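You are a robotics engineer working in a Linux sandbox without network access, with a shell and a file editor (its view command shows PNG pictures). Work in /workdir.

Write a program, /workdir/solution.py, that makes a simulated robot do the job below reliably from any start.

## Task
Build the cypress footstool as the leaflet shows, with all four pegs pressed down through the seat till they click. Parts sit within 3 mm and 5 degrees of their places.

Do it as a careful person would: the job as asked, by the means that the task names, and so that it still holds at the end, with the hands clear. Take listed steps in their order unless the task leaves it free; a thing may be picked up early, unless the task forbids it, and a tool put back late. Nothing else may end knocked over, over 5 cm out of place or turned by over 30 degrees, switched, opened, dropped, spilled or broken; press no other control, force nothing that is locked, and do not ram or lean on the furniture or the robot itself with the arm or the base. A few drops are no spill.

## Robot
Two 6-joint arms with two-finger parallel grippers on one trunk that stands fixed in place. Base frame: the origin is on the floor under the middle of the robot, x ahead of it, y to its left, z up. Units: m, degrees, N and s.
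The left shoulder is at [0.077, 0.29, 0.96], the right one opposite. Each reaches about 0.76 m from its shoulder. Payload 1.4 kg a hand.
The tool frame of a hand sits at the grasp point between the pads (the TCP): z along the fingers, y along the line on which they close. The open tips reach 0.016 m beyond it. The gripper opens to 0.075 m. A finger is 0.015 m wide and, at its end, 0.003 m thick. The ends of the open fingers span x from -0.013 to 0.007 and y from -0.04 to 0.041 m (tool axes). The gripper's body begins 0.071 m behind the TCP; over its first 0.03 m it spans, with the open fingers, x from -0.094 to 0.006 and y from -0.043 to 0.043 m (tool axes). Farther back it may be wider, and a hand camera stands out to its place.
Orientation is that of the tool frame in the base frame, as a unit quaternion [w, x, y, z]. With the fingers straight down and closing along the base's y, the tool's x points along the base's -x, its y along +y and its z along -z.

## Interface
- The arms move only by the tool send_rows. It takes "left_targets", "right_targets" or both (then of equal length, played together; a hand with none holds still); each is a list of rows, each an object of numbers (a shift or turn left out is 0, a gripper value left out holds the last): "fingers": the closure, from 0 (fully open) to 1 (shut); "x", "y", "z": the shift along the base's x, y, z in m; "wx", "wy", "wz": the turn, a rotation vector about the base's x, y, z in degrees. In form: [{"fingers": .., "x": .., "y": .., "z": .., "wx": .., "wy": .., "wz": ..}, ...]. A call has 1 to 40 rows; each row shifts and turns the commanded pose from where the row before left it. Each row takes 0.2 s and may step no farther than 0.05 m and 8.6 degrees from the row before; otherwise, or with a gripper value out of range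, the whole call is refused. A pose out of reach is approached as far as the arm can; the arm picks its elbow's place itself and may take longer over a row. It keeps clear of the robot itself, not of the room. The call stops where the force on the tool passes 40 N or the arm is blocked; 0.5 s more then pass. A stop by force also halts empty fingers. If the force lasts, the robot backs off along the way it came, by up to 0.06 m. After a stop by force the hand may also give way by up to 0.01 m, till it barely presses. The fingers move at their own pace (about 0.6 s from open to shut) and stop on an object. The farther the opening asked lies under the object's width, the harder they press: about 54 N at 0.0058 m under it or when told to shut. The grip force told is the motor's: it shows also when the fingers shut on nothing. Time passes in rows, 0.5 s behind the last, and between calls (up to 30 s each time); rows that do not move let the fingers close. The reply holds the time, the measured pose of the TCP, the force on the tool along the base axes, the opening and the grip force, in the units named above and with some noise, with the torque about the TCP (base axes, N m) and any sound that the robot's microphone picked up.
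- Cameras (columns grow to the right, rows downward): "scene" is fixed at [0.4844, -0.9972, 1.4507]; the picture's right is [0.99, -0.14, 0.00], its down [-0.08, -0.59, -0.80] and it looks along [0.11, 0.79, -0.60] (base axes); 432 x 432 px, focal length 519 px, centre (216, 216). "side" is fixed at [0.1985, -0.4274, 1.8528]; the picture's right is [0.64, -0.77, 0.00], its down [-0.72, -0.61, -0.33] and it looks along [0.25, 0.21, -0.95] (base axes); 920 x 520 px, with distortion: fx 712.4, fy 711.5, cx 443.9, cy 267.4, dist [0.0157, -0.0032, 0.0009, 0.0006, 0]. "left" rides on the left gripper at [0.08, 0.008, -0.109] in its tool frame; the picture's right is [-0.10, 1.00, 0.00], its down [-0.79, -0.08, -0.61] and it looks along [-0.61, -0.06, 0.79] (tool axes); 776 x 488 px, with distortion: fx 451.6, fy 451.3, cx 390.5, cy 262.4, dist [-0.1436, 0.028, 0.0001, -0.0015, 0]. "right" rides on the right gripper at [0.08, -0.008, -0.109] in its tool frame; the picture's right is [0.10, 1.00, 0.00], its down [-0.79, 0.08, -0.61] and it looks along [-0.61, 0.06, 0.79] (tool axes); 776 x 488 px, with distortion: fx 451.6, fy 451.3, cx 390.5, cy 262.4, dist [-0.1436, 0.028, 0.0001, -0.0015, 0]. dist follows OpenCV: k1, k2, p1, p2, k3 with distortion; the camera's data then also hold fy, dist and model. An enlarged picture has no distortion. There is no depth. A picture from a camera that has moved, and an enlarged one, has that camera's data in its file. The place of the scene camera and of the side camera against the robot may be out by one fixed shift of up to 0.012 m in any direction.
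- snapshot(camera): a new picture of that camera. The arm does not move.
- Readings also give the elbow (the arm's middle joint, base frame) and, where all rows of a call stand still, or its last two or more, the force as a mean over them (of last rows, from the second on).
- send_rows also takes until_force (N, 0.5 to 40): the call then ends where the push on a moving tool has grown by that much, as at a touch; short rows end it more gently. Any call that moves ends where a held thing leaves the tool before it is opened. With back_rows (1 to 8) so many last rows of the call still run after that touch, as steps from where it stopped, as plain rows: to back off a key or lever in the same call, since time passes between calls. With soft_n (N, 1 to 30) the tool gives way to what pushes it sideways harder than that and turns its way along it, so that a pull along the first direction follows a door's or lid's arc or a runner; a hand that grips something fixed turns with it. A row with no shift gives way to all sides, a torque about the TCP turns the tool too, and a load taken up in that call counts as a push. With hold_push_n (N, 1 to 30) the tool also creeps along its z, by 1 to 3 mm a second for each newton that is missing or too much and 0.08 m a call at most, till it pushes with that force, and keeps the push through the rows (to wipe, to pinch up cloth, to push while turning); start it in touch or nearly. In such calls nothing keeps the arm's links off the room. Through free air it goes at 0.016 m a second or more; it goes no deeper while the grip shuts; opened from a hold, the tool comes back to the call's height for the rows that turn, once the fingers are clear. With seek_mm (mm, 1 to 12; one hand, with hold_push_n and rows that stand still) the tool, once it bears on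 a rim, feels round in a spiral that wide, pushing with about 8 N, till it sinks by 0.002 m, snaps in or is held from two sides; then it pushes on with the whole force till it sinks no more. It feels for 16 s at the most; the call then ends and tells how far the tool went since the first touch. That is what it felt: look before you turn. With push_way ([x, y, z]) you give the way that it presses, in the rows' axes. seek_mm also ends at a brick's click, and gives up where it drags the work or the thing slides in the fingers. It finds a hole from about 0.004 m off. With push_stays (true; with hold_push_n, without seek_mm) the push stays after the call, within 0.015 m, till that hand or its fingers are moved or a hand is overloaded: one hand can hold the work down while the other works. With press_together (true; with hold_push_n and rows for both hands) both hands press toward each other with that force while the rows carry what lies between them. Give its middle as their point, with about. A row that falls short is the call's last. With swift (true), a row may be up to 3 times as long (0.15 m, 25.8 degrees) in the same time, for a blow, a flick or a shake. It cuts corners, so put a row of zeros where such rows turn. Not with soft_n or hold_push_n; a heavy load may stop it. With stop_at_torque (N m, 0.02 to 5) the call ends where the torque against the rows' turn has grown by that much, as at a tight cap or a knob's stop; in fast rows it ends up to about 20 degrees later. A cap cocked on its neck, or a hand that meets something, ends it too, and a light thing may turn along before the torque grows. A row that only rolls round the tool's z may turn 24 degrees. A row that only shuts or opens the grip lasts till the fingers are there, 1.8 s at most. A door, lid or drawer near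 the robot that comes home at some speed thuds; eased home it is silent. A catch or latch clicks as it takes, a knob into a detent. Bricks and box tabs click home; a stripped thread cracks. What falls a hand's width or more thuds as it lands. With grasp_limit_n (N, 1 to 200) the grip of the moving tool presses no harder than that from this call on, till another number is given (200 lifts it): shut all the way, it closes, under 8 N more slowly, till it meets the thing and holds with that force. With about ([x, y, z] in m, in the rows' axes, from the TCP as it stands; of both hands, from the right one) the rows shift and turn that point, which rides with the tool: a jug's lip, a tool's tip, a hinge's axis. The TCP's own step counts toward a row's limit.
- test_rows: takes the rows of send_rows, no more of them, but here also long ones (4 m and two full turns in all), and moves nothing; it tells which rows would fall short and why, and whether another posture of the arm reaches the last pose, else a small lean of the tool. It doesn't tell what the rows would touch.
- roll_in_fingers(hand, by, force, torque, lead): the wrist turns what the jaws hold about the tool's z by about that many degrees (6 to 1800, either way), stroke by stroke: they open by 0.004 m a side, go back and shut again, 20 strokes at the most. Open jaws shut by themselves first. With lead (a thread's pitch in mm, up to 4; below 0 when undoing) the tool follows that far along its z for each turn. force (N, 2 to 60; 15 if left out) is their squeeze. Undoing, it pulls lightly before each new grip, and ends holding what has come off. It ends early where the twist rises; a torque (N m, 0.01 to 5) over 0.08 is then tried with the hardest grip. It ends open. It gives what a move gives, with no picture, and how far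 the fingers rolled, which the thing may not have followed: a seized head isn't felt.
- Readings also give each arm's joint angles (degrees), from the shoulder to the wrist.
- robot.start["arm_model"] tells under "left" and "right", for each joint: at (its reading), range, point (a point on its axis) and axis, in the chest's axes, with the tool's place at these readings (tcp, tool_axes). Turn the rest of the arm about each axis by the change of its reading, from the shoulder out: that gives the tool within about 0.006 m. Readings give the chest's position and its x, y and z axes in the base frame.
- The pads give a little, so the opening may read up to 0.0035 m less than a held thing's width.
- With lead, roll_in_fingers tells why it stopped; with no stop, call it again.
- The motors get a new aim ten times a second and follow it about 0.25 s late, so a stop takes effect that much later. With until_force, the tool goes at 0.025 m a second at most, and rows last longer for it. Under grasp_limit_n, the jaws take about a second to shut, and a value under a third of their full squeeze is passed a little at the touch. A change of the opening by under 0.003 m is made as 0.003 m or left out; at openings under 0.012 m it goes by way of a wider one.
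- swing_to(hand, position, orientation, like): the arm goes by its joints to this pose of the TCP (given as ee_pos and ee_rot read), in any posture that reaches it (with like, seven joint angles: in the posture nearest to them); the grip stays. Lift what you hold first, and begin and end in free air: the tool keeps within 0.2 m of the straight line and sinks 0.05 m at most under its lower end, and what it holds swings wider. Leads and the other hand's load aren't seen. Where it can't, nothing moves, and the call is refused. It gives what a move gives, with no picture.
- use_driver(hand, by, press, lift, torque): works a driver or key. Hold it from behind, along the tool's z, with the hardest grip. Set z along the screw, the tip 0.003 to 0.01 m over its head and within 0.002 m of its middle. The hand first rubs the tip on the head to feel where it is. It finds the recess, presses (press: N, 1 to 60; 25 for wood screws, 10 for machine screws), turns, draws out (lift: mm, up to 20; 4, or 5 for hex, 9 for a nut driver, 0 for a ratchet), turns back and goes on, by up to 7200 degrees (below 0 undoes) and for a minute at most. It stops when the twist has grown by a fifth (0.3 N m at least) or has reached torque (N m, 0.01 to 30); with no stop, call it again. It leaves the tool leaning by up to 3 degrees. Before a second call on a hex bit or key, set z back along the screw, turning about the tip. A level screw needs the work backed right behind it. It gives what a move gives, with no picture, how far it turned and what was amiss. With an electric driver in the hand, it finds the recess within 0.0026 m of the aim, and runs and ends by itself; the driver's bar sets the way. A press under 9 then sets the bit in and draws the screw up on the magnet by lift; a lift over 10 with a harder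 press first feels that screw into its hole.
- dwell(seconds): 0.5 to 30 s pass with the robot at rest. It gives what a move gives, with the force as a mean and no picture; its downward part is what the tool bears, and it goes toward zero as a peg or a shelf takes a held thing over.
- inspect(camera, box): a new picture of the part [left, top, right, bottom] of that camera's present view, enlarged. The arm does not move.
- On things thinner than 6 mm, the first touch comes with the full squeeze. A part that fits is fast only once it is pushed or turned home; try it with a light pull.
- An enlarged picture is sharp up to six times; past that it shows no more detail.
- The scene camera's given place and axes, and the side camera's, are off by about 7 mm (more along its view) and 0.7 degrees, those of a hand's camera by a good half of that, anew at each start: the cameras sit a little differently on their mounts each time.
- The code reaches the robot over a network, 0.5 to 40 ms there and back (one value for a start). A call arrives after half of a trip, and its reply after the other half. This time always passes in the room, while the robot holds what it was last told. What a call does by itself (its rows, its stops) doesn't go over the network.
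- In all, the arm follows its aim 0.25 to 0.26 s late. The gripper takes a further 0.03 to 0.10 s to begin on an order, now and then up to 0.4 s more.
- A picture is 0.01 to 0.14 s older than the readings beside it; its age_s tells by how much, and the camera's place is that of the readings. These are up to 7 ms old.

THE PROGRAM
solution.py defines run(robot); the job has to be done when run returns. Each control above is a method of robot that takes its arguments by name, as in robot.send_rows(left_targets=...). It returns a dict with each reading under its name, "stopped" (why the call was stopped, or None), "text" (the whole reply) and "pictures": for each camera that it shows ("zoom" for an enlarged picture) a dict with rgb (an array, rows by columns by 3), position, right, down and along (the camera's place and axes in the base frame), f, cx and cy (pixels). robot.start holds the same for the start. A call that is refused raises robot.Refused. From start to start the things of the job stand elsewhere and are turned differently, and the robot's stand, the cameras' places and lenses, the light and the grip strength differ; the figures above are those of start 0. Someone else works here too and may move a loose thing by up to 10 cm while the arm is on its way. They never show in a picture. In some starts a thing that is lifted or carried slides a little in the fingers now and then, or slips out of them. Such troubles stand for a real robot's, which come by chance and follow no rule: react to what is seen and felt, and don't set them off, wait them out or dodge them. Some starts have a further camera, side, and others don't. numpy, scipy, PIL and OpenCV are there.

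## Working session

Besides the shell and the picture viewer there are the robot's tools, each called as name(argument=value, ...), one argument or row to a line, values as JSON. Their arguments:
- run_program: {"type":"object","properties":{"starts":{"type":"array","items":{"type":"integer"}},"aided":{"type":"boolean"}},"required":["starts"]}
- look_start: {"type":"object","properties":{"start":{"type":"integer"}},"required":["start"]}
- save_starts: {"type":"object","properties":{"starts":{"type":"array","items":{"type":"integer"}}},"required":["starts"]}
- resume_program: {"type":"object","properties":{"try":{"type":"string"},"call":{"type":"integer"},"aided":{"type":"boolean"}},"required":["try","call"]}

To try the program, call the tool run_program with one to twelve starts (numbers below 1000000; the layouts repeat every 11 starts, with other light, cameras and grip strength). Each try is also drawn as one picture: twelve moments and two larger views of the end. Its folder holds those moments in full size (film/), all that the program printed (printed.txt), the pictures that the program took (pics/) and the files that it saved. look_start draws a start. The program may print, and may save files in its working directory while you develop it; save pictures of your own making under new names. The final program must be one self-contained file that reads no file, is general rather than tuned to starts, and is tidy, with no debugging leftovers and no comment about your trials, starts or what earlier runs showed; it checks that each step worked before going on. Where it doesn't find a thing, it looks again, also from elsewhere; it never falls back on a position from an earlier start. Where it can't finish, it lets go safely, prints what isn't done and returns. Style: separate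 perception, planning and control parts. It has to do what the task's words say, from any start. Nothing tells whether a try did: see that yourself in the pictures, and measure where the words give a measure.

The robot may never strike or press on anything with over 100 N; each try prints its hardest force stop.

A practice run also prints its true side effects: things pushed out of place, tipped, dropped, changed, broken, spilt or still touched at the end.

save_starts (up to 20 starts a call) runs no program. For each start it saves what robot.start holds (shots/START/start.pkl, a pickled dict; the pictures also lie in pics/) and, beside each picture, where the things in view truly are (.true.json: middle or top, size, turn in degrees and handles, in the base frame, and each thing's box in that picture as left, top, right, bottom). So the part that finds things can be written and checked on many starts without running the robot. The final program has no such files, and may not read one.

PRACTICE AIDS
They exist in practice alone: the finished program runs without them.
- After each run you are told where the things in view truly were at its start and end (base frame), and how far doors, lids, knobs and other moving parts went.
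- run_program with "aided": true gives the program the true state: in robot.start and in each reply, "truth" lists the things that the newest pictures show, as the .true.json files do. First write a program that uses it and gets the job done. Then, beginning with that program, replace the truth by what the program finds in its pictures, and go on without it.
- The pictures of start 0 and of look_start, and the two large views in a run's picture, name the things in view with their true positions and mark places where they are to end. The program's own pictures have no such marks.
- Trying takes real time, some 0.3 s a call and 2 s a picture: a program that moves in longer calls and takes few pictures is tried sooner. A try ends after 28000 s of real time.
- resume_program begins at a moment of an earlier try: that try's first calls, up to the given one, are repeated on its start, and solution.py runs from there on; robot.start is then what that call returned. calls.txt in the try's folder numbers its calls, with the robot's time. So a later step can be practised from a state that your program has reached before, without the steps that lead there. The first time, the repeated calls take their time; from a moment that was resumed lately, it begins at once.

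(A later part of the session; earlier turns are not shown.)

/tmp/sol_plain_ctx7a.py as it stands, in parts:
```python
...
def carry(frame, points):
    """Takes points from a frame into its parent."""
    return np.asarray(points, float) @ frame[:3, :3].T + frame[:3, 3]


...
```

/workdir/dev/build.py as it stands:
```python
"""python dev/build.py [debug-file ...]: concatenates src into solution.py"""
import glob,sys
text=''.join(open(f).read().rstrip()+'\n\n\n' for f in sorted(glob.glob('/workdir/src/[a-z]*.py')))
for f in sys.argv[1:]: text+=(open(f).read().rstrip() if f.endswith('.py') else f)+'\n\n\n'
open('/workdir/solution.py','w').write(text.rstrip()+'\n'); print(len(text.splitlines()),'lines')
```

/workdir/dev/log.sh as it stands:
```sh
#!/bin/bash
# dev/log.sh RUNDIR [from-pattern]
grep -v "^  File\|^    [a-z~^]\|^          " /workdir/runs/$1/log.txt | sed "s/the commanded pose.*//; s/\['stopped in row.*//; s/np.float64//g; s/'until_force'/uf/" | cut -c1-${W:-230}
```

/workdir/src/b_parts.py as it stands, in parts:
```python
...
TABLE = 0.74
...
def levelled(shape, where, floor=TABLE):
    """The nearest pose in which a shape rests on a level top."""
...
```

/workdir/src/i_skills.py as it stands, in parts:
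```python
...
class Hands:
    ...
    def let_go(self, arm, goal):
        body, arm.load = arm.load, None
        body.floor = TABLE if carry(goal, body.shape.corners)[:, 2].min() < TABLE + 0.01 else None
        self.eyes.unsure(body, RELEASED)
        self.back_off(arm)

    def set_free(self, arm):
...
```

```bash
cd /workdir && grep -n -A16 "^def levelled" src/*.py; grep -n -A4 "^def on_end" src/*.py; dev/ed <<'E'
sub('i_','''        body.floor = TABLE if carry(goal, body.shape.corners)[:, 2].min() < TABLE + 0.01 else None
''','''        body.floor = TABLE if carry(goal, body.shape.corners)[:, 2].min() < TABLE + 0.01 else None
        if body.floor is not None:
            body.pose = levelled(body.shape, body.pose)
''')
E
python dev/build.py dev/debug.py; cd dev; (python surv1.py 1 > /tmp/s1.txt 2>&1 &  python surv1.py 0 > /tmp/s0.txt 2>&1; wait); cut -c1-200 /tmp/s1.txt /tmp/s0.txt; cat regress.py
```

```text
src/b_parts.py:206:def levelled(shape, where, floor=TABLE):
src/b_parts.py-207-    """The nearest pose in which a shape rests on a level top."""
src/b_parts.py-208-    axes = where[:3, :3].T
src/b_parts.py-209-    if shape is PEG and not on_end(where):
src/b_parts.py-210-        return lying_peg(where[0, 3], where[1, 3], heading(axes[2]), floor)
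src/b_parts.py-211-    up = axes[np.abs(axes[:, 2]).argmax()]
src/b_parts.py-212-    rotation = aligning(up * np.sign(up[2]), Z) @ where[:3, :3]
src/b_parts.py-213-    lowest = (shape.corners @ rotation.T)[:, 2].min()
src/b_parts.py-214-    return pose(rotation, (where[0, 3], where[1, 3], floor - lowest))
src/b_parts.py-215-
src/b_parts.py-216-
src/b_parts.py-217-def lying_peg(x, y, facing, floor=TABLE):
src/b_parts.py-218-    return upright(x, y, floor + PEG_THICK / 2, facing) @ pose(turn(Y, 90))
src/b_parts.py-219-
src/b_parts.py-220-
src/b_parts.py-221-def standing_peg(hole, depth):
src/b_parts.py-222-    return hole @ shift(z=PEG_LONG / 2 - depth)
src/b_parts.py:202:def on_end(where):
src/b_parts.py-203-    return abs(where[2, 2]) > 0.8
src/b_parts.py-204-
src/b_parts.py-205-
src/b_parts.py-206-def levelled(shape, where, floor=TABLE):
3029 lines
Traceback (most recent call last):
  File "/workdir/dev/surv1.py", line 29, in <module>
    out.append('%s%s %.2f/%d'%(NAMES[b.shape][0],'' if norm(d)<0.03 else '!!',*sup.get(b,(0,0))))
                              ^^^^^^^^^^^^^^^^^^^^^^^^^^^^^^^^^^^^^^^^^^^^^^^^^^^^^^^^^^^^^^^^^^
TypeError: Value after * must be an iterable, not Support
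Traceback (most recent call last):
  File "/workdir/dev/surv1.py", line 29, in <module>
    out.append('%s%s %.2f/%d'%(NAMES[b.shape][0],'' if norm(d)<0.03 else '!!',*sup.get(b,(0,0))))
                              ^^^^^^^^^^^^^^^^^^^^^^^^^^^^^^^^^^^^^^^^^^^^^^^^^^^^^^^^^^^^^^^^^^
TypeError: Value after * must be an iterable, not Support
from off import *
import re
for d in [rundir(a) for a in sys.argv[1:]]:
    logged={}
    for m in re.finditer(r'^ look (\d+) \w+ \S+s (.*) tool',open(d+'/log.txt').read(),re.M):
        logged.setdefault(int(m.group(1)),[]).append(m.group(2))
    n=0; out=[]
    for c,texts in logged.items():
        try: job,views,focus,more,kw=load_look(d,c)
        except Exception as e: continue
        old=sorted((k,float(v)) for k,v in re.findall(r'([A-Z])\*? (\d\.\d\d)/\d+',texts[-1]))
        if not old: continue
        s=job.eyes.track(views,focus,*more,**kw); n+=1
        new=sorted((NAMES[b.shape][0].upper(),round(float(v.share),2)) for b,v in s.items() if b in focus)
        if len(old)!=len(new) or any(abs(a[1]-b[1])>0.12 for a,b in zip(old,new)): out.append('%d %s -> %s'%(c,' '.join('%s%.2f'%x for x in old),' '.join('%s%.2f'%x for x in new)))
    print(d[-11:],n,'; '.join(out),flush=True)
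```

```bash
cd /workdir/dev; sed -i "s/\*sup.get(b,(0,0))/*((sup[b].share,sup[b].counts.sum()) if b in sup else (0,0))/" surv1.py; (python surv1.py 1 > /tmp/s1.txt 2>&1 &  python surv1.py 0 > /tmp/s0.txt 2>&1; wait); cut -c1-200 /tmp/s1.txt /tmp/s0.txt
```

```text
0 16s s 0.96/372 l 0.90/294 l 0.93/445 b 0.95/250 r 0.96/275 p 0.97/41 p 0.87/60 p 0.91/56 p 1.00/29   off [  1. -11.   0.] [1.1 0.4 0.1] edge 0.298
1 16s s 0.93/353 l 0.87/360 l 0.90/249 b 0.87/290 r 0.89/302 p 0.84/60 p 0.94/60 p 0.99/43 p 0.92/43   off [-4. -4.  0.] [0.5 0.3 0. ] edge 0.292
2 12s s 0.99/563 l 0.97/243 l 0.95/236 b 0.97/305 r 0.97/215 p 0.97/55 p 0.96/41 p 1.00/35 p 0.97/35   off [5. 3. 0.] [1.2 0.8 0.1] edge 0.352
3 14s s 0.99/525 l 0.92/381 l 0.91/225 b 0.92/333 r 0.95/255 p 1.00/69 p 0.99/64 p 1.00/62 p 1.00/34   off [ 0. -7.  0.] [0.3 0.7 0.1] edge 0.298
4 18s s 0.94/348 l 0.92/195 l 0.92/365 b 0.94/288 r 0.93/239 p 0.98/59 p 0.99/43 p 1.00/40 p 1.00/38   off [3. 8. 0.] [0.5 0.5 0.1] edge 0.350
5 14s s 0.97/526 l 0.96/232 l 0.89/143 b 0.95/372 r 0.96/154 p 0.98/56 p 0.98/55 p 0.96/62 p 0.87/67   off [-10.   6.   0.] [0.5 0.3 0.1] edge 0.286
6 17s s 0.93/480 l 0.90/213 l 0.91/217 b 0.93/354 r 0.96/150 p 0.98/57 p 0.94/69 p 0.88/66 p 0.92/43   off [-4.  7.  0.] [0.9 0.9 0.1] edge 0.294
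7 23s s 0.88/358 l 0.95/219 l 0.93/317 b 0.89/356 r 0.94/239 p 0.98/67 p 0.95/66 p 0.99/55 p 0.98/42   off [-7. -7.  0.] [0.4 0.7 0.1] edge 0.288
8 16s s 0.93/287 l 0.92/234 l 0.93/227 b 0.90/344 r 0.96/158 p 1.00/67 p 0.95/73 p 0.91/61 p 1.00/44   off [6. 3. 0.] [0.4 0.6 0.1] edge 0.302
9 13s s 0.96/313 l 0.87/185 l 0.87/368 b 0.88/279 r 0.99/185 p 1.00/55 p 0.98/51 p 0.96/51 p 0.88/53   off [-17.   5.   0.] [0.7 0.9 0.1] edge 0.280
10 9s s 0.92/292 l 0.94/375 l 0.95/219 b 0.95/302 r 0.95/182 p 0.99/59 p 1.00/56 p 0.97/38 p 0.97/32   off [ 4. -5.  0.] [0.9 1.  0.1] edge 0.250
16 9s s 0.98/443 l 0.95/276 l 0.89/120 b 0.97/308 r 0.97/123 p 0.97/57 p 0.98/57 p 0.90/66 p 0.95/51   off [ 3. -0.  0.] [0.5 0.6 0.1] edge 0.300
0 12s s 0.95/253 l 0.92/402 l 0.88/216 b 0.94/199 r 0.95/211 p 0.91/56 p 1.00/29 p 0.82/47 p 0.88/27   off [-9.  1.  0.] [0.8 0.5 0.1] edge 0.288
1 13s s 0.90/249 l 0.88/286 l 0.90/189 r 0.89/232 b 0.84/245 p 0.88/47 p 0.78/45 p 0.96/28 p 0.79/30   off [-6. -9.  0.] [0.7 0.5 0. ] edge 0.290
2 14s s 0.98/421 l 0.97/159 l 0.95/184 b 0.96/256 r 0.96/139 p 0.97/38 p 0.94/26 p 0.97/19 p 0.96/19   off [ -5. -11.   0.] [1.5 0.9 0.1] edge 0.342
3 13s s 0.99/424 l 0.93/298 l 0.90/157 r 0.97/176 b 0.93/247 p 0.99/49 p 1.00/46 p 1.00/18 p 1.00/53   off [  7. -17.   0.] [1.5 1.1 0.1] edge 0.302
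4 13s s 0.97/212 l 0.92/313 l 0.89/136 b 0.95/234 r 0.91/186 p 0.99/44 p 0.98/27 p 0.99/24 p 1.00/21   off [-4. 10.  0.] [1.7 1.  0.1] edge 0.344
5 16s s 0.96/452 l 0.87/106 b 0.95/324 r 0.95/113 l 0.95/177 p 0.97/50 p 0.85/53 p 0.97/43 p 0.98/43   off [-5.  5.  0.] [2.4 1.2 0.1] edge 0.290
6 16s s 0.91/400 l 0.92/178 l 0.89/145 b 0.91/313 p 0.93/57 p 0.95/42 p 0.86/53 p 0.94/30 r 0.95/86   off [-15.  -2.   0.] [1.5 1.4 0.1] edge 0.280
7 19s s 0.89/219 l 0.96/133 l 0.93/263 b 0.87/256 r 0.94/206 p 0.96/50 p 0.98/38 p 1.00/26 p 0.98/49   off [ 0. -7.  0.] [0.4 0.8 0.1] edge 0.295
8 13s s 0.91/224 l 0.94/195 l 0.92/205 b 0.89/313 r 0.95/121 p 1.00/56 p 0.95/62 p 0.91/50 p 0.99/34   off [ 7. -6.  0.] [1.2 1.3 0.1] edge 0.302
9 15s s 0.95/203 l 0.87/340 l 0.83/133 r 0.98/140 b 0.86/239 p 1.00/43 p 0.98/37 p 0.95/38 p 0.88/41   off [-7. 12.  0.] [0.8 1.  0.1] edge 0.290
10 13s l 0.93/326 l 0.94/176 r 0.95/150 s 0.89/203 b 0.94/260 p 0.99/23 p 1.00/44 p 1.00/41 p 0.94/17   off [-1. -2.  0.] [0.6 0.7 0.1] edge 0.244
16 12s s 0.98/366 l 0.95/223 l 0.82/73 r 0.96/98 b 0.97/270 p 0.90/52 p 0.97/43 p 0.94/44 p 0.94/37   off [3. 4. 0.] [1.3 0.9 0.1] edge 0.298
```

```bash
cd /workdir; python dev/build.py dev/debug.py "LAST_TROUBLE=10" "LAST_CALL=900"; df -h /workdir | tail -1
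```

```text
3035 lines
/dev/vda        252G  4.4G   77G   6% /
```

run_program(
  starts=[44,45,46,47,48,49,50,51,52,53,54,55],
)

```text
start 44: the program ran to its end; ended at 633 s after 468 calls; force stops 0; side effects: none; picture: runs/019_start44/film.png
truly, at the start (base frame, m): footstool leg middle [0.507, -0.158, 0.806], turned -99.0 degrees; footstool leg middle [0.439, -0.446, 0.806], turned -51.0 degrees; footstool rail middle [0.505, -0.261, 0.762], turned -29.0 degrees; footstool seat middle [0.512, 0.029, 0.751], turned 97.0 degrees; cherry peg middle [0.489, 0.239, 0.746], turned -110.0 degrees; cherry peg middle [0.348, -0.292, 0.746], turned 176.0 degrees; cherry peg middle [0.38, 0.189, 0.746], turned -16.0 degrees; cherry peg middle [0.313, -0.385, 0.746], turned -15.0 degrees
truly, at the end (base frame, m): footstool leg middle [0.415, -0.327, 0.806], turned -90.0 degrees; footstool leg middle [0.416, -0.158, 0.806], turned -90.0 degrees; footstool rail middle [0.415, -0.242, 0.845], turned -90.0 degrees; footstool seat middle [0.415, -0.242, 0.879], turned 90.0 degrees; cherry peg middle [0.37, -0.158, 0.871], turned 13.0 degrees; cherry peg middle [0.461, -0.327, 0.871], turned -128.0 degrees; cherry peg middle [0.462, -0.158, 0.871], turned 120.0 degrees; cherry peg middle [0.369, -0.327, 0.871], turned -119.0 degrees
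The stool is built, and all four pegs have clicked home.
calls 468 clock 633.2

start 45: the program ran to its end; ended at 752 s after 588 calls; force stops 0; side effects: none; picture: runs/019_start45/film.png
truly, at the start (base frame, m): footstool leg middle [0.556, 0.004, 0.806], turned -65.0 degrees; footstool leg middle [0.406, -0.234, 0.806], turned -65.0 degrees; footstool rail middle [0.429, -0.13, 0.762], turned -15.0 degrees; footstool seat middle [0.592, 0.202, 0.751], turned -142.0 degrees; cherry peg middle [0.315, 0.118, 0.746], turned -3.0 degrees; cherry peg middle [0.403, -0.021, 0.746], turned -53.0 degrees; cherry peg middle [0.343, -0.011, 0.746], turned 114.0 degrees; cherry peg middle [0.411, 0.031, 0.746], turned 50.0 degrees
truly, at the end (base frame, m): footstool leg middle [0.496, -0.204, 0.806], turned -76.0 degrees; footstool leg middle [0.454, -0.039, 0.806], turned -76.0 degrees; footstool rail middle [0.475, -0.122, 0.845], turned 104.0 degrees; footstool seat middle [0.475, -0.121, 0.879], turned 104.0 degrees; cherry peg middle [0.452, -0.215, 0.871], turned -74.0 degrees; cherry peg middle [0.541, -0.193, 0.871], turned -121.0 degrees; cherry peg middle [0.41, -0.05, 0.871], turned 162.0 degrees; cherry peg middle [0.499, -0.028, 0.871], turned 142.0 degrees
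Looking again: the peg is not where it was expected.
The stool is built, and all four pegs have clicked home.
calls 588 clock 752.5

start 46: the program ran to its end; ended at 610 s after 467 calls; force stops 1, the hardest at 41 N; side effects: none; picture: runs/019_start46/film.png
truly, at the start (base frame, m): footstool leg middle [0.593, 0.04, 0.806], turned -109.0 degrees; footstool leg middle [0.504, -0.146, 0.806], turned -62.0 degrees; footstool rail middle [0.586, -0.267, 0.762], turned -155.0 degrees; footstool seat middle [0.556, 0.342, 0.751], turned -45.0 degrees; cherry peg middle [0.538, 0.145, 0.746], turned 24.0 degrees; cherry peg middle [0.394, -0.002, 0.746], turned -38.0 degrees; cherry peg middle [0.453, -0.008, 0.746], turned -53.0 degrees; cherry peg middle [0.396, -0.159, 0.746], turned -46.0 degrees
truly, at the end (base frame, m): footstool leg middle [0.496, 0.076, 0.806], turned -105.0 degrees; footstool leg middle [0.453, -0.089, 0.806], turned -105.0 degrees; footstool rail middle [0.475, -0.006, 0.845], turned -105.0 degrees; footstool seat middle [0.474, -0.006, 0.879], turned -105.0 degrees; cherry peg middle [0.541, 0.063, 0.871], turned 90.0 degrees; cherry peg middle [0.497, -0.101, 0.871], turned 179.0 degrees; cherry peg middle [0.452, 0.088, 0.871], turned -150.0 degrees; cherry peg middle [0.408, -0.076, 0.871], turned 142.0 degrees
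Looking again: a peg did not click.
While clearing away: the left arm did not arrive: None.
The stool is built, and all four pegs have clicked home.
calls 467 clock 610.2

start 47: the program ran to its end; ended at 555 s after 415 calls; force stops 0; side effects: none; picture: runs/019_start47/film.png
truly, at the start (base frame, m): footstool leg middle [0.561, -0.024, 0.806], turned -87.0 degrees; footstool leg middle [0.398, -0.339, 0.806], turned -77.0 degrees; footstool rail middle [0.583, -0.178, 0.762], turned -25.0 degrees; footstool seat middle [0.493, 0.227, 0.751], turned 109.0 degrees; cherry peg middle [0.464, 0.042, 0.746], turned -87.0 degrees; cherry peg middle [0.387, 0.012, 0.746], turned -161.0 degrees; cherry peg middle [0.36, -0.098, 0.746], turned -13.0 degrees; cherry peg middle [0.327, 0.204, 0.746], turned -13.0 degrees
truly, at the end (base frame, m): footstool leg middle [0.389, -0.127, 0.806], turned -60.0 degrees; footstool leg middle [0.474, -0.274, 0.806], turned -60.0 degrees; footstool rail middle [0.432, -0.201, 0.845], turned -60.0 degrees; footstool seat middle [0.432, -0.2, 0.879], turned 120.0 degrees; cherry peg middle [0.514, -0.251, 0.871], turned -124.0 degrees; cherry peg middle [0.349, -0.15, 0.871], turned 75.0 degrees; cherry peg middle [0.434, -0.297, 0.871], turned -73.0 degrees; cherry peg middle [0.429, -0.104, 0.871], turned 139.0 degrees
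The stool is built, and all four pegs have clicked home.
calls 415 clock 555.0

start 48: the program ran to its end; ended at 826 s after 576 calls; force stops 0; side effects: none; picture: runs/019_start48/film.png
truly, at the start (base frame, m): footstool leg middle [0.609, -0.03, 0.806], turned -61.0 degrees; footstool leg middle [0.461, -0.398, 0.806], turned -93.0 degrees; footstool rail middle [0.486, -0.144, 0.762], turned -160.0 degrees; footstool seat middle [0.693, 0.19, 0.751], turned -112.0 degrees; cherry peg middle [0.478, 0.222, 0.746], turned 13.0 degrees; cherry peg middle [0.524, 0.11, 0.746], turned 15.0 degrees; cherry peg middle [0.477, -0.048, 0.746], turned -76.0 degrees; cherry peg middle [0.655, -0.192, 0.746], turned 56.0 degrees
truly, at the end (base frame, m): footstool leg middle [0.441, -0.255, 0.806], turned -90.0 degrees; footstool leg middle [0.442, -0.085, 0.806], turned -90.0 degrees; footstool rail middle [0.441, -0.17, 0.845], turned 90.0 degrees; footstool seat middle [0.441, -0.17, 0.879], turned 90.0 degrees; cherry peg middle [0.487, -0.085, 0.871], turned 14.0 degrees; cherry peg middle [0.395, -0.085, 0.871], turned -157.0 degrees; cherry peg middle [0.487, -0.255, 0.871], turned -88.0 degrees; cherry peg middle [0.395, -0.255, 0.871], turned -152.0 degrees
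Looking again: the peg cannot be moved out of the way.
Looking again: there is no place to build that the arms can serve.
Looking again: the seat is not where it was expected.
Looking again: the right arm cannot reach its aim.
Looking again: a peg lies where no hand can take it.
Looking again: the right arm finds no free way.
Looking again: the right arm finds no free way.
The stool is built, and all four pegs have clicked home.
calls 576 clock 826.4

start 49: the program ran to its end; ended at 684 s after 360 calls; force stops 0; side effects: none; picture: runs/019_start49/film.png
truly, at the start (base frame, m): footstool leg middle [0.559, 0.034, 0.806], turned -87.0 degrees; footstool leg middle [0.402, -0.251, 0.806], turned -67.0 degrees; footstool rail middle [0.606, -0.114, 0.762], turned 143.0 degrees; footstool seat middle [0.564, 0.271, 0.751], turned 81.0 degrees; cherry peg middle [0.471, 0.086, 0.746], turned -57.0 degrees; cherry peg middle [0.357, 0.032, 0.746], turned 174.0 degrees; cherry peg middle [0.382, 0.084, 0.746], turned -62.0 degrees; cherry peg middle [0.413, 0.304, 0.746], turned 171.0 degrees
truly, at the end (base frame, m): footstool leg middle [0.388, -0.048, 0.806], turned -90.0 degrees; footstool leg middle [0.387, -0.218, 0.806], turned -90.0 degrees; footstool rail middle [0.388, -0.133, 0.845], turned -90.0 degrees; footstool seat middle [0.384, -0.133, 0.879], turned -90.0 degrees; cherry peg middle [0.471, 0.086, 0.746], turned -57.0 degrees; cherry peg middle [0.543, -0.156, 0.746], turned 171.0 degrees; cherry peg middle [0.382, 0.084, 0.746], turned -62.0 degrees; cherry peg middle [0.413, 0.304, 0.746], turned 171.0 degrees
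Looking again: the seat is not where it was expected.
Looking again: the seat slipped out of the fingers.
Looking again: the seat is not to be seen.
Looking again: the leg is not to be seen.
Looking again: the leg is not to be seen.
Giving up: the leg is not to be seen.
Not done: the seat, 4 of the 4 pegs.
calls 360 clock 683.6

start 50: the program ran to its end; ended at 576 s after 450 calls; force stops 0; side effects: none; picture: runs/019_start50/film.png
truly, at the start (base frame, m): footstool leg middle [0.576, 0.153, 0.806], turned -79.0 degrees; footstool leg middle [0.576, -0.06, 0.806], turned -80.0 degrees; footstool rail middle [0.491, -0.221, 0.762], turned -167.0 degrees; footstool seat middle [0.619, 0.396, 0.751], turned 137.0 degrees; cherry peg middle [0.437, 0.272, 0.746], turned 163.0 degrees; cherry peg middle [0.356, 0.081, 0.746], turned 122.0 degrees; cherry peg middle [0.435, 0.494, 0.746], turned 144.0 degrees; cherry peg middle [0.421, 0.375, 0.746], turned -106.0 degrees
truly, at the end (base frame, m): footstool leg middle [0.477, 0.06, 0.806], turned -90.0 degrees; footstool leg middle [0.477, -0.11, 0.806], turned -90.0 degrees; footstool rail middle [0.477, -0.025, 0.845], turned -90.0 degrees; footstool seat middle [0.477, -0.025, 0.879], turned 90.0 degrees; cherry peg middle [0.523, -0.11, 0.871], turned -75.0 degrees; cherry peg middle [0.523, 0.06, 0.871], turned 75.0 degrees; cherry peg middle [0.431, 0.06, 0.871], turned 73.0 degrees; cherry peg middle [0.431, -0.11, 0.871], turned -136.0 degrees
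Looking again: the peg is not where it was.
Looking again: the peg is not where it was.
The stool is built, and all four pegs have clicked home.
calls 450 clock 576.0

start 51: the program ran to its end; ended at 667 s after 507 calls; force stops 0; side effects: none; picture: runs/019_start51/film.png
truly, at the start (base frame, m): footstool leg middle [0.54, 0.049, 0.806], turned -119.0 degrees; footstool leg middle [0.469, -0.249, 0.806], turned -91.0 degrees; footstool rail middle [0.504, -0.387, 0.762], turned -17.0 degrees; footstool seat middle [0.613, 0.226, 0.751], turned -178.0 degrees; cherry peg middle [0.315, 0.247, 0.746], turned -144.0 degrees; cherry peg middle [0.386, 0.105, 0.746], turned -38.0 degrees; cherry peg middle [0.509, -0.079, 0.746], turned 160.0 degrees; cherry peg middle [0.393, -0.021, 0.746], turned 146.0 degrees
truly, at the end (base frame, m): footstool leg middle [0.393, -0.113, 0.806], turned -75.0 degrees; footstool leg middle [0.439, -0.276, 0.806], turned -74.0 degrees; footstool rail middle [0.416, -0.195, 0.845], turned 106.0 degrees; footstool seat middle [0.416, -0.195, 0.879], turned 106.0 degrees; cherry peg middle [0.395, -0.289, 0.871], turned 164.0 degrees; cherry peg middle [0.483, -0.264, 0.871], turned -100.0 degrees; cherry peg middle [0.349, -0.125, 0.871], turned 153.0 degrees; cherry peg middle [0.438, -0.101, 0.871], turned -120.0 degrees
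Looking again: the peg is not where it was expected.
Looking again: the leg is not where it was expected.
Looking again: the rail is not where it was expected.
Looking again: the peg slipped out of the fingers.
Looking again: the peg slipped out of the fingers.
The stool is built, and all four pegs have clicked home.
calls 507 clock 667.0

start 52: the program ran to its end; ended at 498 s after 398 calls; force stops 0; side effects: none; picture: runs/019_start52/film.png
truly, at the start (base frame, m): footstool leg middle [0.522, 0.123, 0.806], turned -91.0 degrees; footstool leg middle [0.496, -0.175, 0.806], turned -105.0 degrees; footstool rail middle [0.574, 0.019, 0.762], turned -168.0 degrees; footstool seat middle [0.663, 0.288, 0.751], turned -157.0 degrees; cherry peg middle [0.476, 0.226, 0.746], turned -14.0 degrees; cherry peg middle [0.318, 0.235, 0.746], turned -35.0 degrees; cherry peg middle [0.401, 0.047, 0.746], turned -136.0 degrees; cherry peg middle [0.35, 0.159, 0.746], turned -145.0 degrees
truly, at the end (base frame, m): footstool leg middle [0.479, 0.084, 0.806], turned -91.0 degrees; footstool leg middle [0.476, -0.086, 0.806], turned -91.0 degrees; footstool rail middle [0.478, -0.001, 0.845], turned -91.0 degrees; footstool seat middle [0.478, -0.001, 0.879], turned 89.0 degrees; cherry peg middle [0.43, -0.085, 0.871], turned -139.0 degrees; cherry peg middle [0.522, -0.086, 0.871], turned -94.0 degrees; cherry peg middle [0.525, 0.084, 0.871], turned 75.0 degrees; cherry peg middle [0.433, 0.085, 0.871], turned -127.0 degrees
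The stool is built, and all four pegs have clicked home.
calls 398 clock 498.5

start 53: the program ran to its end; ended at 590 s after 458 calls; force stops 0; side effects: none; picture: runs/019_start53/film.png
truly, at the start (base frame, m): footstool leg middle [0.536, 0.069, 0.806], turned -85.0 degrees; footstool leg middle [0.39, -0.169, 0.806], turned -70.0 degrees; footstool rail middle [0.562, -0.226, 0.762], turned -68.0 degrees; footstool seat middle [0.662, 0.283, 0.751], turned -37.0 degrees; cherry peg middle [0.323, 0.106, 0.746], turned -146.0 degrees; cherry peg middle [0.425, 0.284, 0.746], turned -6.0 degrees; cherry peg middle [0.404, 0.034, 0.746], turned -62.0 degrees; cherry peg middle [0.392, -0.056, 0.746], turned -132.0 degrees
truly, at the end (base frame, m): footstool leg middle [0.399, -0.096, 0.806], turned -75.0 degrees; footstool leg middle [0.443, -0.26, 0.806], turned -75.0 degrees; footstool rail middle [0.421, -0.178, 0.845], turned -75.0 degrees; footstool seat middle [0.421, -0.178, 0.879], turned -75.0 degrees; cherry peg middle [0.443, -0.084, 0.871], turned 93.0 degrees; cherry peg middle [0.354, -0.108, 0.871], turned 71.0 degrees; cherry peg middle [0.487, -0.248, 0.871], turned -120.0 degrees; cherry peg middle [0.398, -0.272, 0.871], turned -119.0 degrees
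Looking again: the peg is not where it was expected.
Looking again: the leg could not be lined up.
The stool is built, and all four pegs have clicked home.
calls 458 clock 590.5

start 54: the program ran to its end; ended at 540 s after 400 calls; force stops 0; side effects: none; picture: runs/019_start54/film.png
truly, at the start (base frame, m): footstool leg middle [0.521, 0.057, 0.806], turned -98.0 degrees; footstool leg middle [0.422, -0.211, 0.806], turned -88.0 degrees; footstool rail middle [0.588, -0.306, 0.762], turned 120.0 degrees; footstool seat middle [0.606, 0.213, 0.751], turned 170.0 degrees; cherry peg middle [0.388, 0.178, 0.746], turned 103.0 degrees; cherry peg middle [0.403, 0.287, 0.746], turned -136.0 degrees; cherry peg middle [0.312, 0.377, 0.746], turned 170.0 degrees; cherry peg middle [0.406, 0.007, 0.746], turned 15.0 degrees
truly, at the end (base frame, m): footstool leg middle [0.436, -0.281, 0.806], turned -75.0 degrees; footstool leg middle [0.394, -0.116, 0.806], turned -76.0 degrees; footstool rail middle [0.415, -0.199, 0.845], turned -76.0 degrees; footstool seat middle [0.415, -0.198, 0.879], turned 104.0 degrees; cherry peg middle [0.392, -0.292, 0.871], turned -143.0 degrees; cherry peg middle [0.349, -0.127, 0.871], turned 55.0 degrees; cherry peg middle [0.438, -0.105, 0.871], turned 60.0 degrees; cherry peg middle [0.481, -0.269, 0.871], turned -93.0 degrees
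Looking again: the peg is not where it was expected.
The stool is built, and all four pegs have clicked home.
calls 400 clock 540.1

start 55: the program ran to its end; ended at 598 s after 437 calls; force stops 0; side effects: none; picture: runs/019_start55/film.png
truly, at the start (base frame, m): footstool leg middle [0.507, -0.158, 0.806], turned -99.0 degrees; footstool leg middle [0.439, -0.446, 0.806], turned -51.0 degrees; footstool rail middle [0.505, -0.261, 0.762], turned -29.0 degrees; footstool seat middle [0.512, 0.029, 0.751], turned 97.0 degrees; cherry peg middle [0.489, 0.239, 0.746], turned -110.0 degrees; cherry peg middle [0.348, -0.292, 0.746], turned 176.0 degrees; cherry peg middle [0.38, 0.189, 0.746], turned -16.0 degrees; cherry peg middle [0.313, -0.385, 0.746], turned -15.0 degrees
truly, at the end (base frame, m): footstool leg middle [0.416, -0.174, 0.806], turned -90.0 degrees; footstool leg middle [0.415, -0.344, 0.806], turned -90.0 degrees; footstool rail middle [0.416, -0.259, 0.845], turned 90.0 degrees; footstool seat middle [0.416, -0.259, 0.879], turned 90.0 degrees; cherry peg middle [0.369, -0.174, 0.871], turned 66.0 degrees; cherry peg middle [0.461, -0.344, 0.871], turned -105.0 degrees; cherry peg middle [0.461, -0.174, 0.871], turned 101.0 degrees; cherry peg middle [0.369, -0.344, 0.871], turned -106.0 degrees
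The stool is built, and all four pegs have clicked home.
calls 437 clock 598.4
```

View /workdir/runs/019_start49/film.png

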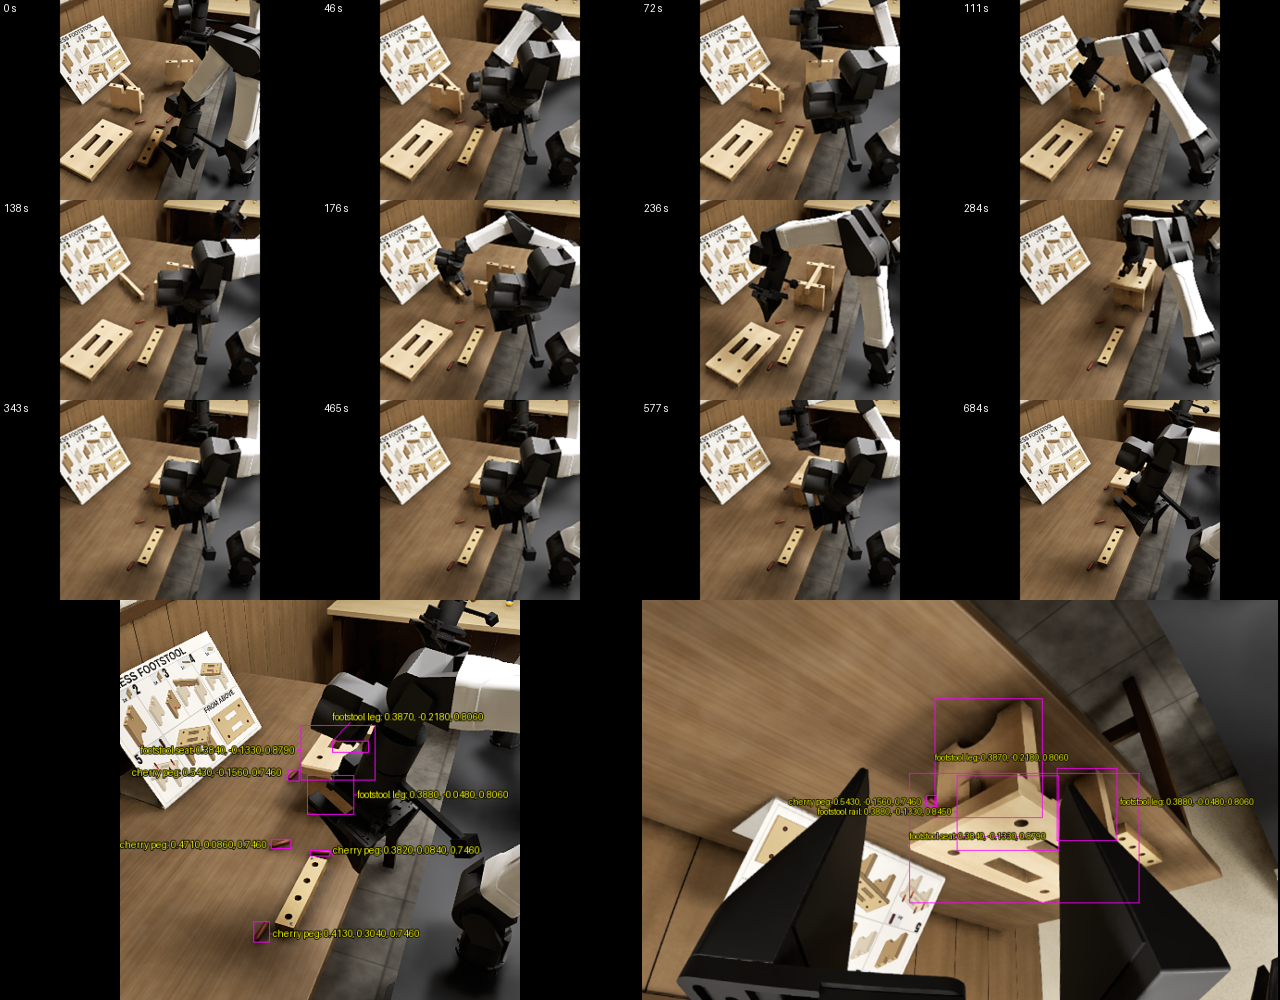

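```bash
cd /workdir; W=200 dev/log.sh 019_start49 | sed -n '/built 3/,$p' | grep -v "^   [0-9]* [0-9]*s [lr] n[0-9]* cmd.*w7[45]" | grep -v "^park" | head -120
```

```text
= site [400.3 -124.4 740.0] y89.9 t0.0 built 3 leg[-0.3 -0.1 -0.0] y0.3 t0.1 leg[0.3 -0.0 0.0] y-0.0 t0.1 rail[0.4 -0.1 0.8] y0.1 t0.2   
 look 150 ir 0.7s S 0.98/134 B 0.95/102 R 0.95/100 P 1.00/18 P 1.00/10 P 1.00/10 P 0.87/12 tool r[-0.7 0.8 -0.4] 0.8 s[2 2 3]
drag  
   151 222s l n21 cmd[306.3 -16.2 -180.8] 132.2d got[304.5 -16.7 -181.5] F[-2 0 1] w0.0 g39    
 look 152 l 0.3s S 1.00/232 d[-0.3 -1.6 0.0] 0.4 tool l[1.5 -4.2 1.6] 0.6 s[4 5 5]
   153 224s l n2 cmd[-0.4 4.9 -28.0] 0.7d got[1.3 4.2 -26.3] F[-0 -0 2] w0.0 g39 {uf: 20.0}   
   154 225s l n1 cmd[-1.0 0.2 -1.0] 0.3d got[-1.7 -0.1 -3.0] F[0 0 -1] w0.0 g39    
 look 155 l 0.2s S 0.98/219 d[0.5 0.7 0.0] 0.1 tool l[0.1 -1.5 0.1] 0.2 s[2 2 2]
   156 226s l n1 cmd[0.4 2.5 -14.6] 0.3d got[0.8 3.1 -13.3] F[-2 1 1] w0.0 g40    
   157 228s l n8 cmd[-60.3 9.7 0.2] 0.0d got[-48.0 8.3 -0.8] F[4 -1 2] w0.0 g40    
   158 229s l n1 cmd[5.0 -0.8 -0.0] 0.0d got[-1.1 0.4 0.7] F[-1 1 1] w0.0 g39    
   159 230s l n1 cmd[3.7 -0.8 -0.4] 0.8d got[0.7 -0.5 -0.7] F[-2 1 1] w0.0 g39    
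   160 230s l n1 cmd[3.3 -0.5 0.0] 0.8d got[0.9 0.0 -0.6] F[1 -1 -0] w0.0 g39    
   161 231s l n1 cmd[2.7 -0.5 0.4] 0.8d got[1.5 -1.0 0.1] F[2 0 1] w0.0 g39    
   162 232s l n3 cmd[0.1 -0.0 34.8] 0.0d got[0.8 -0.7 33.5] F[-0 -0 -1] w0.0 g39    
 look 163 l 0.6s S 0.96/218 d[21.2 -2.0 0.0] 2.3 b 0.15/54 p 0.00/39 tool l[-0.0 0.5 0.7] 0.4 s[4 4 4]
 look 163 l 0.5s S 0.96/218 d[21.2 -2.0 0.0] 2.3 b 0.15/54 p 0.00/39 tool l[-0.0 0.5 0.7] 0.4 s[4 4 4]
!! TROUBLE at 163 the seat is not where it was expected < drag look
== step at call 163 232s 16:39:57
withdraw left 
   164 236s l n12 cmd[-79.3 3.2 159.4] 0.2d got[-79.4 4.7 160.2] F[-0 1 -1] w0.0 g40    
withdraw right 
survey 
 look 170 iclr 2.1s S 0.99/444 B 0.89/289 R 0.90/131 P 0.92/49 P 1.00/24 P 0.99/44 P 0.96/54 tool l[0.7 0.2 1.4] 0.4 s[3 2 3] r[0.2 0.8 0.6] 0.4 s[2 2 2]
= site [400.3 -124.0 740.0] y90.0 t0.0 built 3 leg[-0.1 -0.1 0.0] y0.4 t0.0 leg[0.2 0.1 0.0] y-0.1 t0.0 rail[-0.3 -0.5 0.8] y0.1 t0.1   
take left seat [538.4 287.8 740.0] y79.4 t0.0  
   172 250s l n16 cmd[294.3 -47.4 -190.4] 102.6d got[292.2 -48.1 -190.4] F[-2 1 0] w54.5 g0    
 look 174 lr 0.7s S 0.99/328 d[0.0 -0.8 -0.0] 0.0 tool l[0.9 -1.8 1.1] 0.4 s[4 5 5] r[0.1 1.3 -1.8] 0.6 s[2 3 3]
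   175 251s l n1 cmd[2.6 1.8 -4.6] 0.5d got[3.9 1.5 -3.4] F[0 0 0] w54.5 g0    
   176 254s l n3 cmd[2.8 23.9 -36.4] 0.6d got[3.3 24.7 -36.2] F[1 0 -0] w54.5 g0 {uf: 20.0}   
 look 177 l 0.3s S 1.00/190 d[0.4 0.7 0.1] 0.1 tool l[-0.1 -2.4 0.3] 0.2 s[3 3 3]
   178 254s l n1 cmd[0.1 1.8 -5.2] 0.3d got[-0.2 1.8 -4.9] F[-0 -0 1] w54.5 g0    
   179 257s l n1 cmd[0.0 0.0 0.0] 0.0d got[-0.1 -0.1 -1.3] F[-1 0 0] w35.9 g5 {'grasp_limit_n': 6}   
   180 258s l n1 cmd[0.0 0.0 0.0] 0.0d got[0.0 -0.1 0.0] F[-0 -0 -0] w35.9 g50 {'grasp_limit_n': 200}   
   181 259s l n2 cmd[0.2 -0.0 24.9] 0.0d got[-1.0 -0.3 21.0] F[1 0 -4] w35.9 g50    
fit_in left   
   182 268s l n40 cmd[0.1 -108.8 145.7] 134.1d got[-0.5 -105.7 148.2] F[1 -0 -3] w35.4 g47    
   183 272s l n15 cmd[-118.7 -277.3 -8.2] 37.1d got[-119.0 -274.8 -10.0] F[1 -0 -3] w35.4 g47    
 look 186 lrc 0.9s S* 0.94/666 d[1.4 0.8 -18.9] 1.2 L 0.89/210 d[-0.1 -0.4 0.1] 0.1 L 0.91/177 d[0.1 0.6 0.0] 0.1 tool l[1.6 2.8 -3.5] 0.8 s[5 4 6] r[-0.4 0.5 -0.2] 0.1 s[1 1 0]
   187 274s l n1 cmd[-3.2 -7.1 -10.3] 2.2d got[-2.7 -5.1 -13.5] F[1 -0 -4] w35.4 g48    
   188 274s l n1 cmd[-0.2 -0.9 1.5] 0.2d got[-0.3 -1.8 2.1] F[2 -1 -3] w35.4 g47    
 look 191 lrc 1.0s S* 0.95/703 d[1.8 1.5 -0.9] 0.5 L 0.93/186 L 0.97/174 tool l[1.7 1.5 -0.9] 0.3 s[3 2 3]
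   192 276s l n1 cmd[-1.5 -1.2 1.4] 0.6d got[-1.3 -0.9 3.7] F[-2 3 -4] w35.4 g48    
   193 277s l n1 cmd[-0.0 -0.0 -1.5] 0.2d got[-0.7 0.2 -2.9] F[3 -2 -2] w35.4 g48    
   194 278s l n1 cmd[0.4 -0.1 0.1] 0.2d got[0.5 -0.9 0.7] F[-2 2 -5] w35.4 g48    
   195 278s l n1 cmd[0.2 0.5 -0.3] 0.1d got[0.8 0.5 0.0] F[-1 1 -3] w35.4 g47    
 look 198 lrc 1.0s S* 0.96/697 d[-0.9 -0.4 -0.1] 0.1 L 0.91/188 L 0.96/170 tool l[-0.9 -0.4 -0.1] 0.1 s[2 2 3]
   199 280s l n1 cmd[0.4 0.8 -1.5] 0.1d got[-0.4 0.5 -1.0] F[0 -0 -2] w35.4 g48    
   200 281s l n1 cmd[0.5 0.2 -0.3] 0.1d got[0.7 -0.1 0.0] F[-1 1 -3] w35.4 g47    
   201 282s l n1 cmd[0.1 0.3 -0.3] 0.1d got[0.1 0.3 -1.5] F[0 -0 -3] w35.4 g47    
   202 284s l n11 cmd[-0.1 0.1 -10.1] 0.0d got[-0.1 0.0 -6.8] F[0 1 1] w35.4 g48 {uf: 8}   
 look 205 lrc 1.0s S* 0.96/715 d[-0.5 -0.2 0.3] 0.3 L 0.94/178 L 0.99/160 tool l[-0.5 -0.3 0.3] 0.1 s[2 2 2]
   206 286s l n1 cmd[0.0 -0.0 8.0] 0.0d got[0.0 0.5 4.9] F[-1 2 -4] w35.4 g47    
   207 287s l n1 cmd[0.8 0.2 3.1] 0.1d got[0.2 -0.2 2.9] F[-2 1 -4] w35.4 g48    
 look 210 lrc 1.0s S* 0.95/716 d[-0.2 0.0 -1.1] 0.1 L 0.92/186 L 0.97/171 tool l[-0.2 0.0 -1.0] 0.1 s[2 1 2]
   211 289s l n1 cmd[0.8 0.5 0.2] 0.1d got[1.4 0.5 1.3] F[-1 -0 -3] w35.4 g48    
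   212 290s l n1 cmd[-0.4 0.0 -0.7] 0.0d got[0.2 0.2 -0.3] F[-1 0 -2] w35.4 g47    
   213 291s l n1 cmd[-0.5 -0.1 -0.5] 0.0d got[-1.4 -0.1 -1.4] F[1 -0 -2] w35.4 g48    
   214 293s l n11 cmd[-0.0 0.0 -10.5] 0.0d got[0.3 -2.0 -3.7] F[-0 1 0] w35.4 g48 {uf: 8} STOP in row 10 (left hand): touch  
   215 294s l n1 cmd[0.0 -0.0 4.8] 0.0d got[-1.0 1.3 1.7] F[-2 0 -3] w35.4 g48    
   216 294s l n1 cmd[1.3 0.9 3.2] 0.5d got[0.3 1.9 3.5] F[-2 2 -4] w35.4 g48    
   217 295s l n1 cmd[0.6 -0.6 -0.3] 0.4d got[0.6 -0.7 -1.6] F[-2 1 -4] w35.4 g48    
 look 220 lrc 1.0s S* 0.97/710 d[0.5 2.2 -4.5] 0.3 L 0.89/180 d[0.0 0.3 -0.0] 0.1 L 0.96/167 d[-0.0 0.3 -0.1] 0.2 tool l[0.4 0.3 -0.6] 0.2 s[3 2 3]
   221 297s l n1 cmd[0.0 -1.9 5.6] 0.3d got[-0.6 -0.5 6.7] F[-1 1 -4] w35.4 g48    
   222 298s l n1 cmd[0.4 -0.8 -0.8] 0.3d got[1.2 -0.5 -0.6] F[-0 1 -3] w35.4 g48    
   223 299s l n1 cmd[-0.3 -0.4 -0.5] 0.2d got[-0.5 0.2 -0.8] F[1 -1 -4] w35.4 g48    
   224 299s l n1 cmd[0.0 -0.6 -0.0] 0.2d got[0.6 -0.2 -2.0] F[2 -2 -2] w35.4 g47    
 look 227 lrc 0.9s S* 0.96/710 d[0.3 0.8 -0.9] 0.2 L 0.91/185 L 0.95/169 tool l[0.3 0.7 -0.9] 0.1 s[2 2 3]
   228 301s l n1 cmd[-0.8 -1.5 2.7] 0.3d got[-0.6 -2.1 4.4] F[-0 1 -4] w35.4 g48    
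   229 302s l n1 cmd[-0.1 0.4 -1.0] 0.2d got[0.9 -0.2 -1.3] F[1 -2 -0] w26.2 g0    
!! TROUBLE at 229 the seat slipped out of the fingers < fit_in line_up steer settle slide send
== step at call 229 302s 16:43:15
withdraw left 
   230 303s l n6 cmd[-25.4 31.2 79.7] 0.0d got[0.6 -3.4 3.3] F[3 -2 1] w0.0 g39  STOP in row 1 (left hand): the held thing left the tool; 
withdraw right 
survey 
 look 236 iclr 4.3s l 0.45/189 l 0.43/293 B 0.90/288 R 0.30/134 P 0.97/49 P 1.00/24 P 1.00/44 P 0.97/54 tool l[1.5 -0.7 1.0] 0.4 s[3 2 3] r[0.4 0.5 0.9] 0.6 s[3 2 3]
search 
 look 239 r 0.7s l 0.14/171 l 0.09/122 p 0.00/4 p 0.00/8 p 0.12/8 tool r[1.6 2.1 1.1] 0.7 s[3 3 3]
 look 241 r 0.8s l 0.17/169 l 0.12/116 p 0.00/3 p 0.00/10 p 0.37/11 tool r[-0.5 0.3 -0.2] 0.2 s[2 2 2]
 look 244 r 0.4s l 0.42/247 tool
 look 247 r 0.8s l 0.59/62 l 0.19/191 p 0.00/20 p 0.44/23 tool r[1.5 1.8 1.3] 0.5 s[3 3 3]
 look 250 l 0.5s l 0.22/78 l 0.28/200 p 0.00/20 tool l[1.2 0.2 2.8] 0.6 s[4 3 4]
 look 250 l 1.1s l 0.21/78 l 0.32/199 p 0.00/19 R 0.24/163 tool
 look 253 l 0.7s l 0.54/108 l 0.56/47 tool l[2.4 -1.4 0.0] 0.6 s[3 3 3]
 look 253 l 1.2s l 0.55/107 l 0.56/47 R 0.22/183 tool
 look 256 l 0.3s  tool l[1.5 -1.4 1.0] 0.4 s[3 2 2]
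 look 256 l 0.9s R 0.19/215 tool
 look 259 r 0.4s l 0.59/24 p 0.00/37 tool r[-0.1 2.5 0.9] 0.5 s[3 4 4]
 look 262 r 0.5s l 0.28/50 l 0.05/62 p 0.00/24 tool
 look 265 l 0.3s l 0.10/126 l 0.09/40 p 0.00/25 tool
 look 265 l 0.3s l 0.02/132 l 0.14/37 p 0.00/25 R 0.72/24 d[-1.2 -5.2 0.6] 0.0 tool l[0.4 2.4 -2.1] 0.5 s[3 4 5]
 look 268 l 0.5s r 0.10/14 tool l[-9.4 1.9 -6.9] 2.3 s[3 4 4]
 look 271 l 0.0s  tool
!! TROUBLE at 271 the seat is not to be seen < recover
== step at call 271 406s 16:46:48
withdraw left 
withdraw right 
survey 
 look 278 iclr 5.2s L 0.44/224 L 0.43/328 B 0.93/306 P 0.93/49 P 0.80/24 P 1.00/45 P 0.96/54 R 0.07/97 tool l[1.5 0.1 1.6] 0.5 s[3 2 3] r[-0.7 1.0 4.3] 0.4 s[3 3 3]
search 
 look 281 r 0.2s b 0.00/10 p 0.00/35 p 0.00/30 p 0.00/25 tool
 look 284 r 0.5s b 0.16/52 p 0.00/29 p 0.00/26 tool
 look 287 r 0.3s p 0.00/29 tool
 look 290 r 0.3s p 0.00/9 p 0.00/25 p 0.55/23 tool r[0.9 0.8 0.8] 0.4 s[3 3 3]
 look 293 l 0.2s p 0.00/17 tool l[0.2 -0.9 2.2] 0.6 s[4 3 4]
 look 293 l 0.5s p 0.00/18 R 0.23/162 tool
 look 296 l 0.2s  tool l[2.7 -1.1 0.4] 0.7 s[3 3 3]
 look 296 l 0.5s R 0.23/186 tool
 look 299 l 0.2s  tool l[1.8 -1.8 0.7] 0.4 s[3 2 2]
 look 299 l 0.6s R 0.19/219 tool
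 look 302 r 0.2s p 0.00/37 tool
 look 305 r 0.2s p 0.00/34 tool
 look 308 l 0.2s  tool l[5.8 -2.7 15.5] 3.0 s[3 4 5]
 look 311 l 0.3s  tool l[-5.7 1.1 -6.7] 1.8 s[3 4 4]
 look 314 l 0.0s  tool
!! TROUBLE at 314 the leg is not to be seen < recover
== step at call 314 536s 16:51:20
withdraw left 
withdraw right 
```

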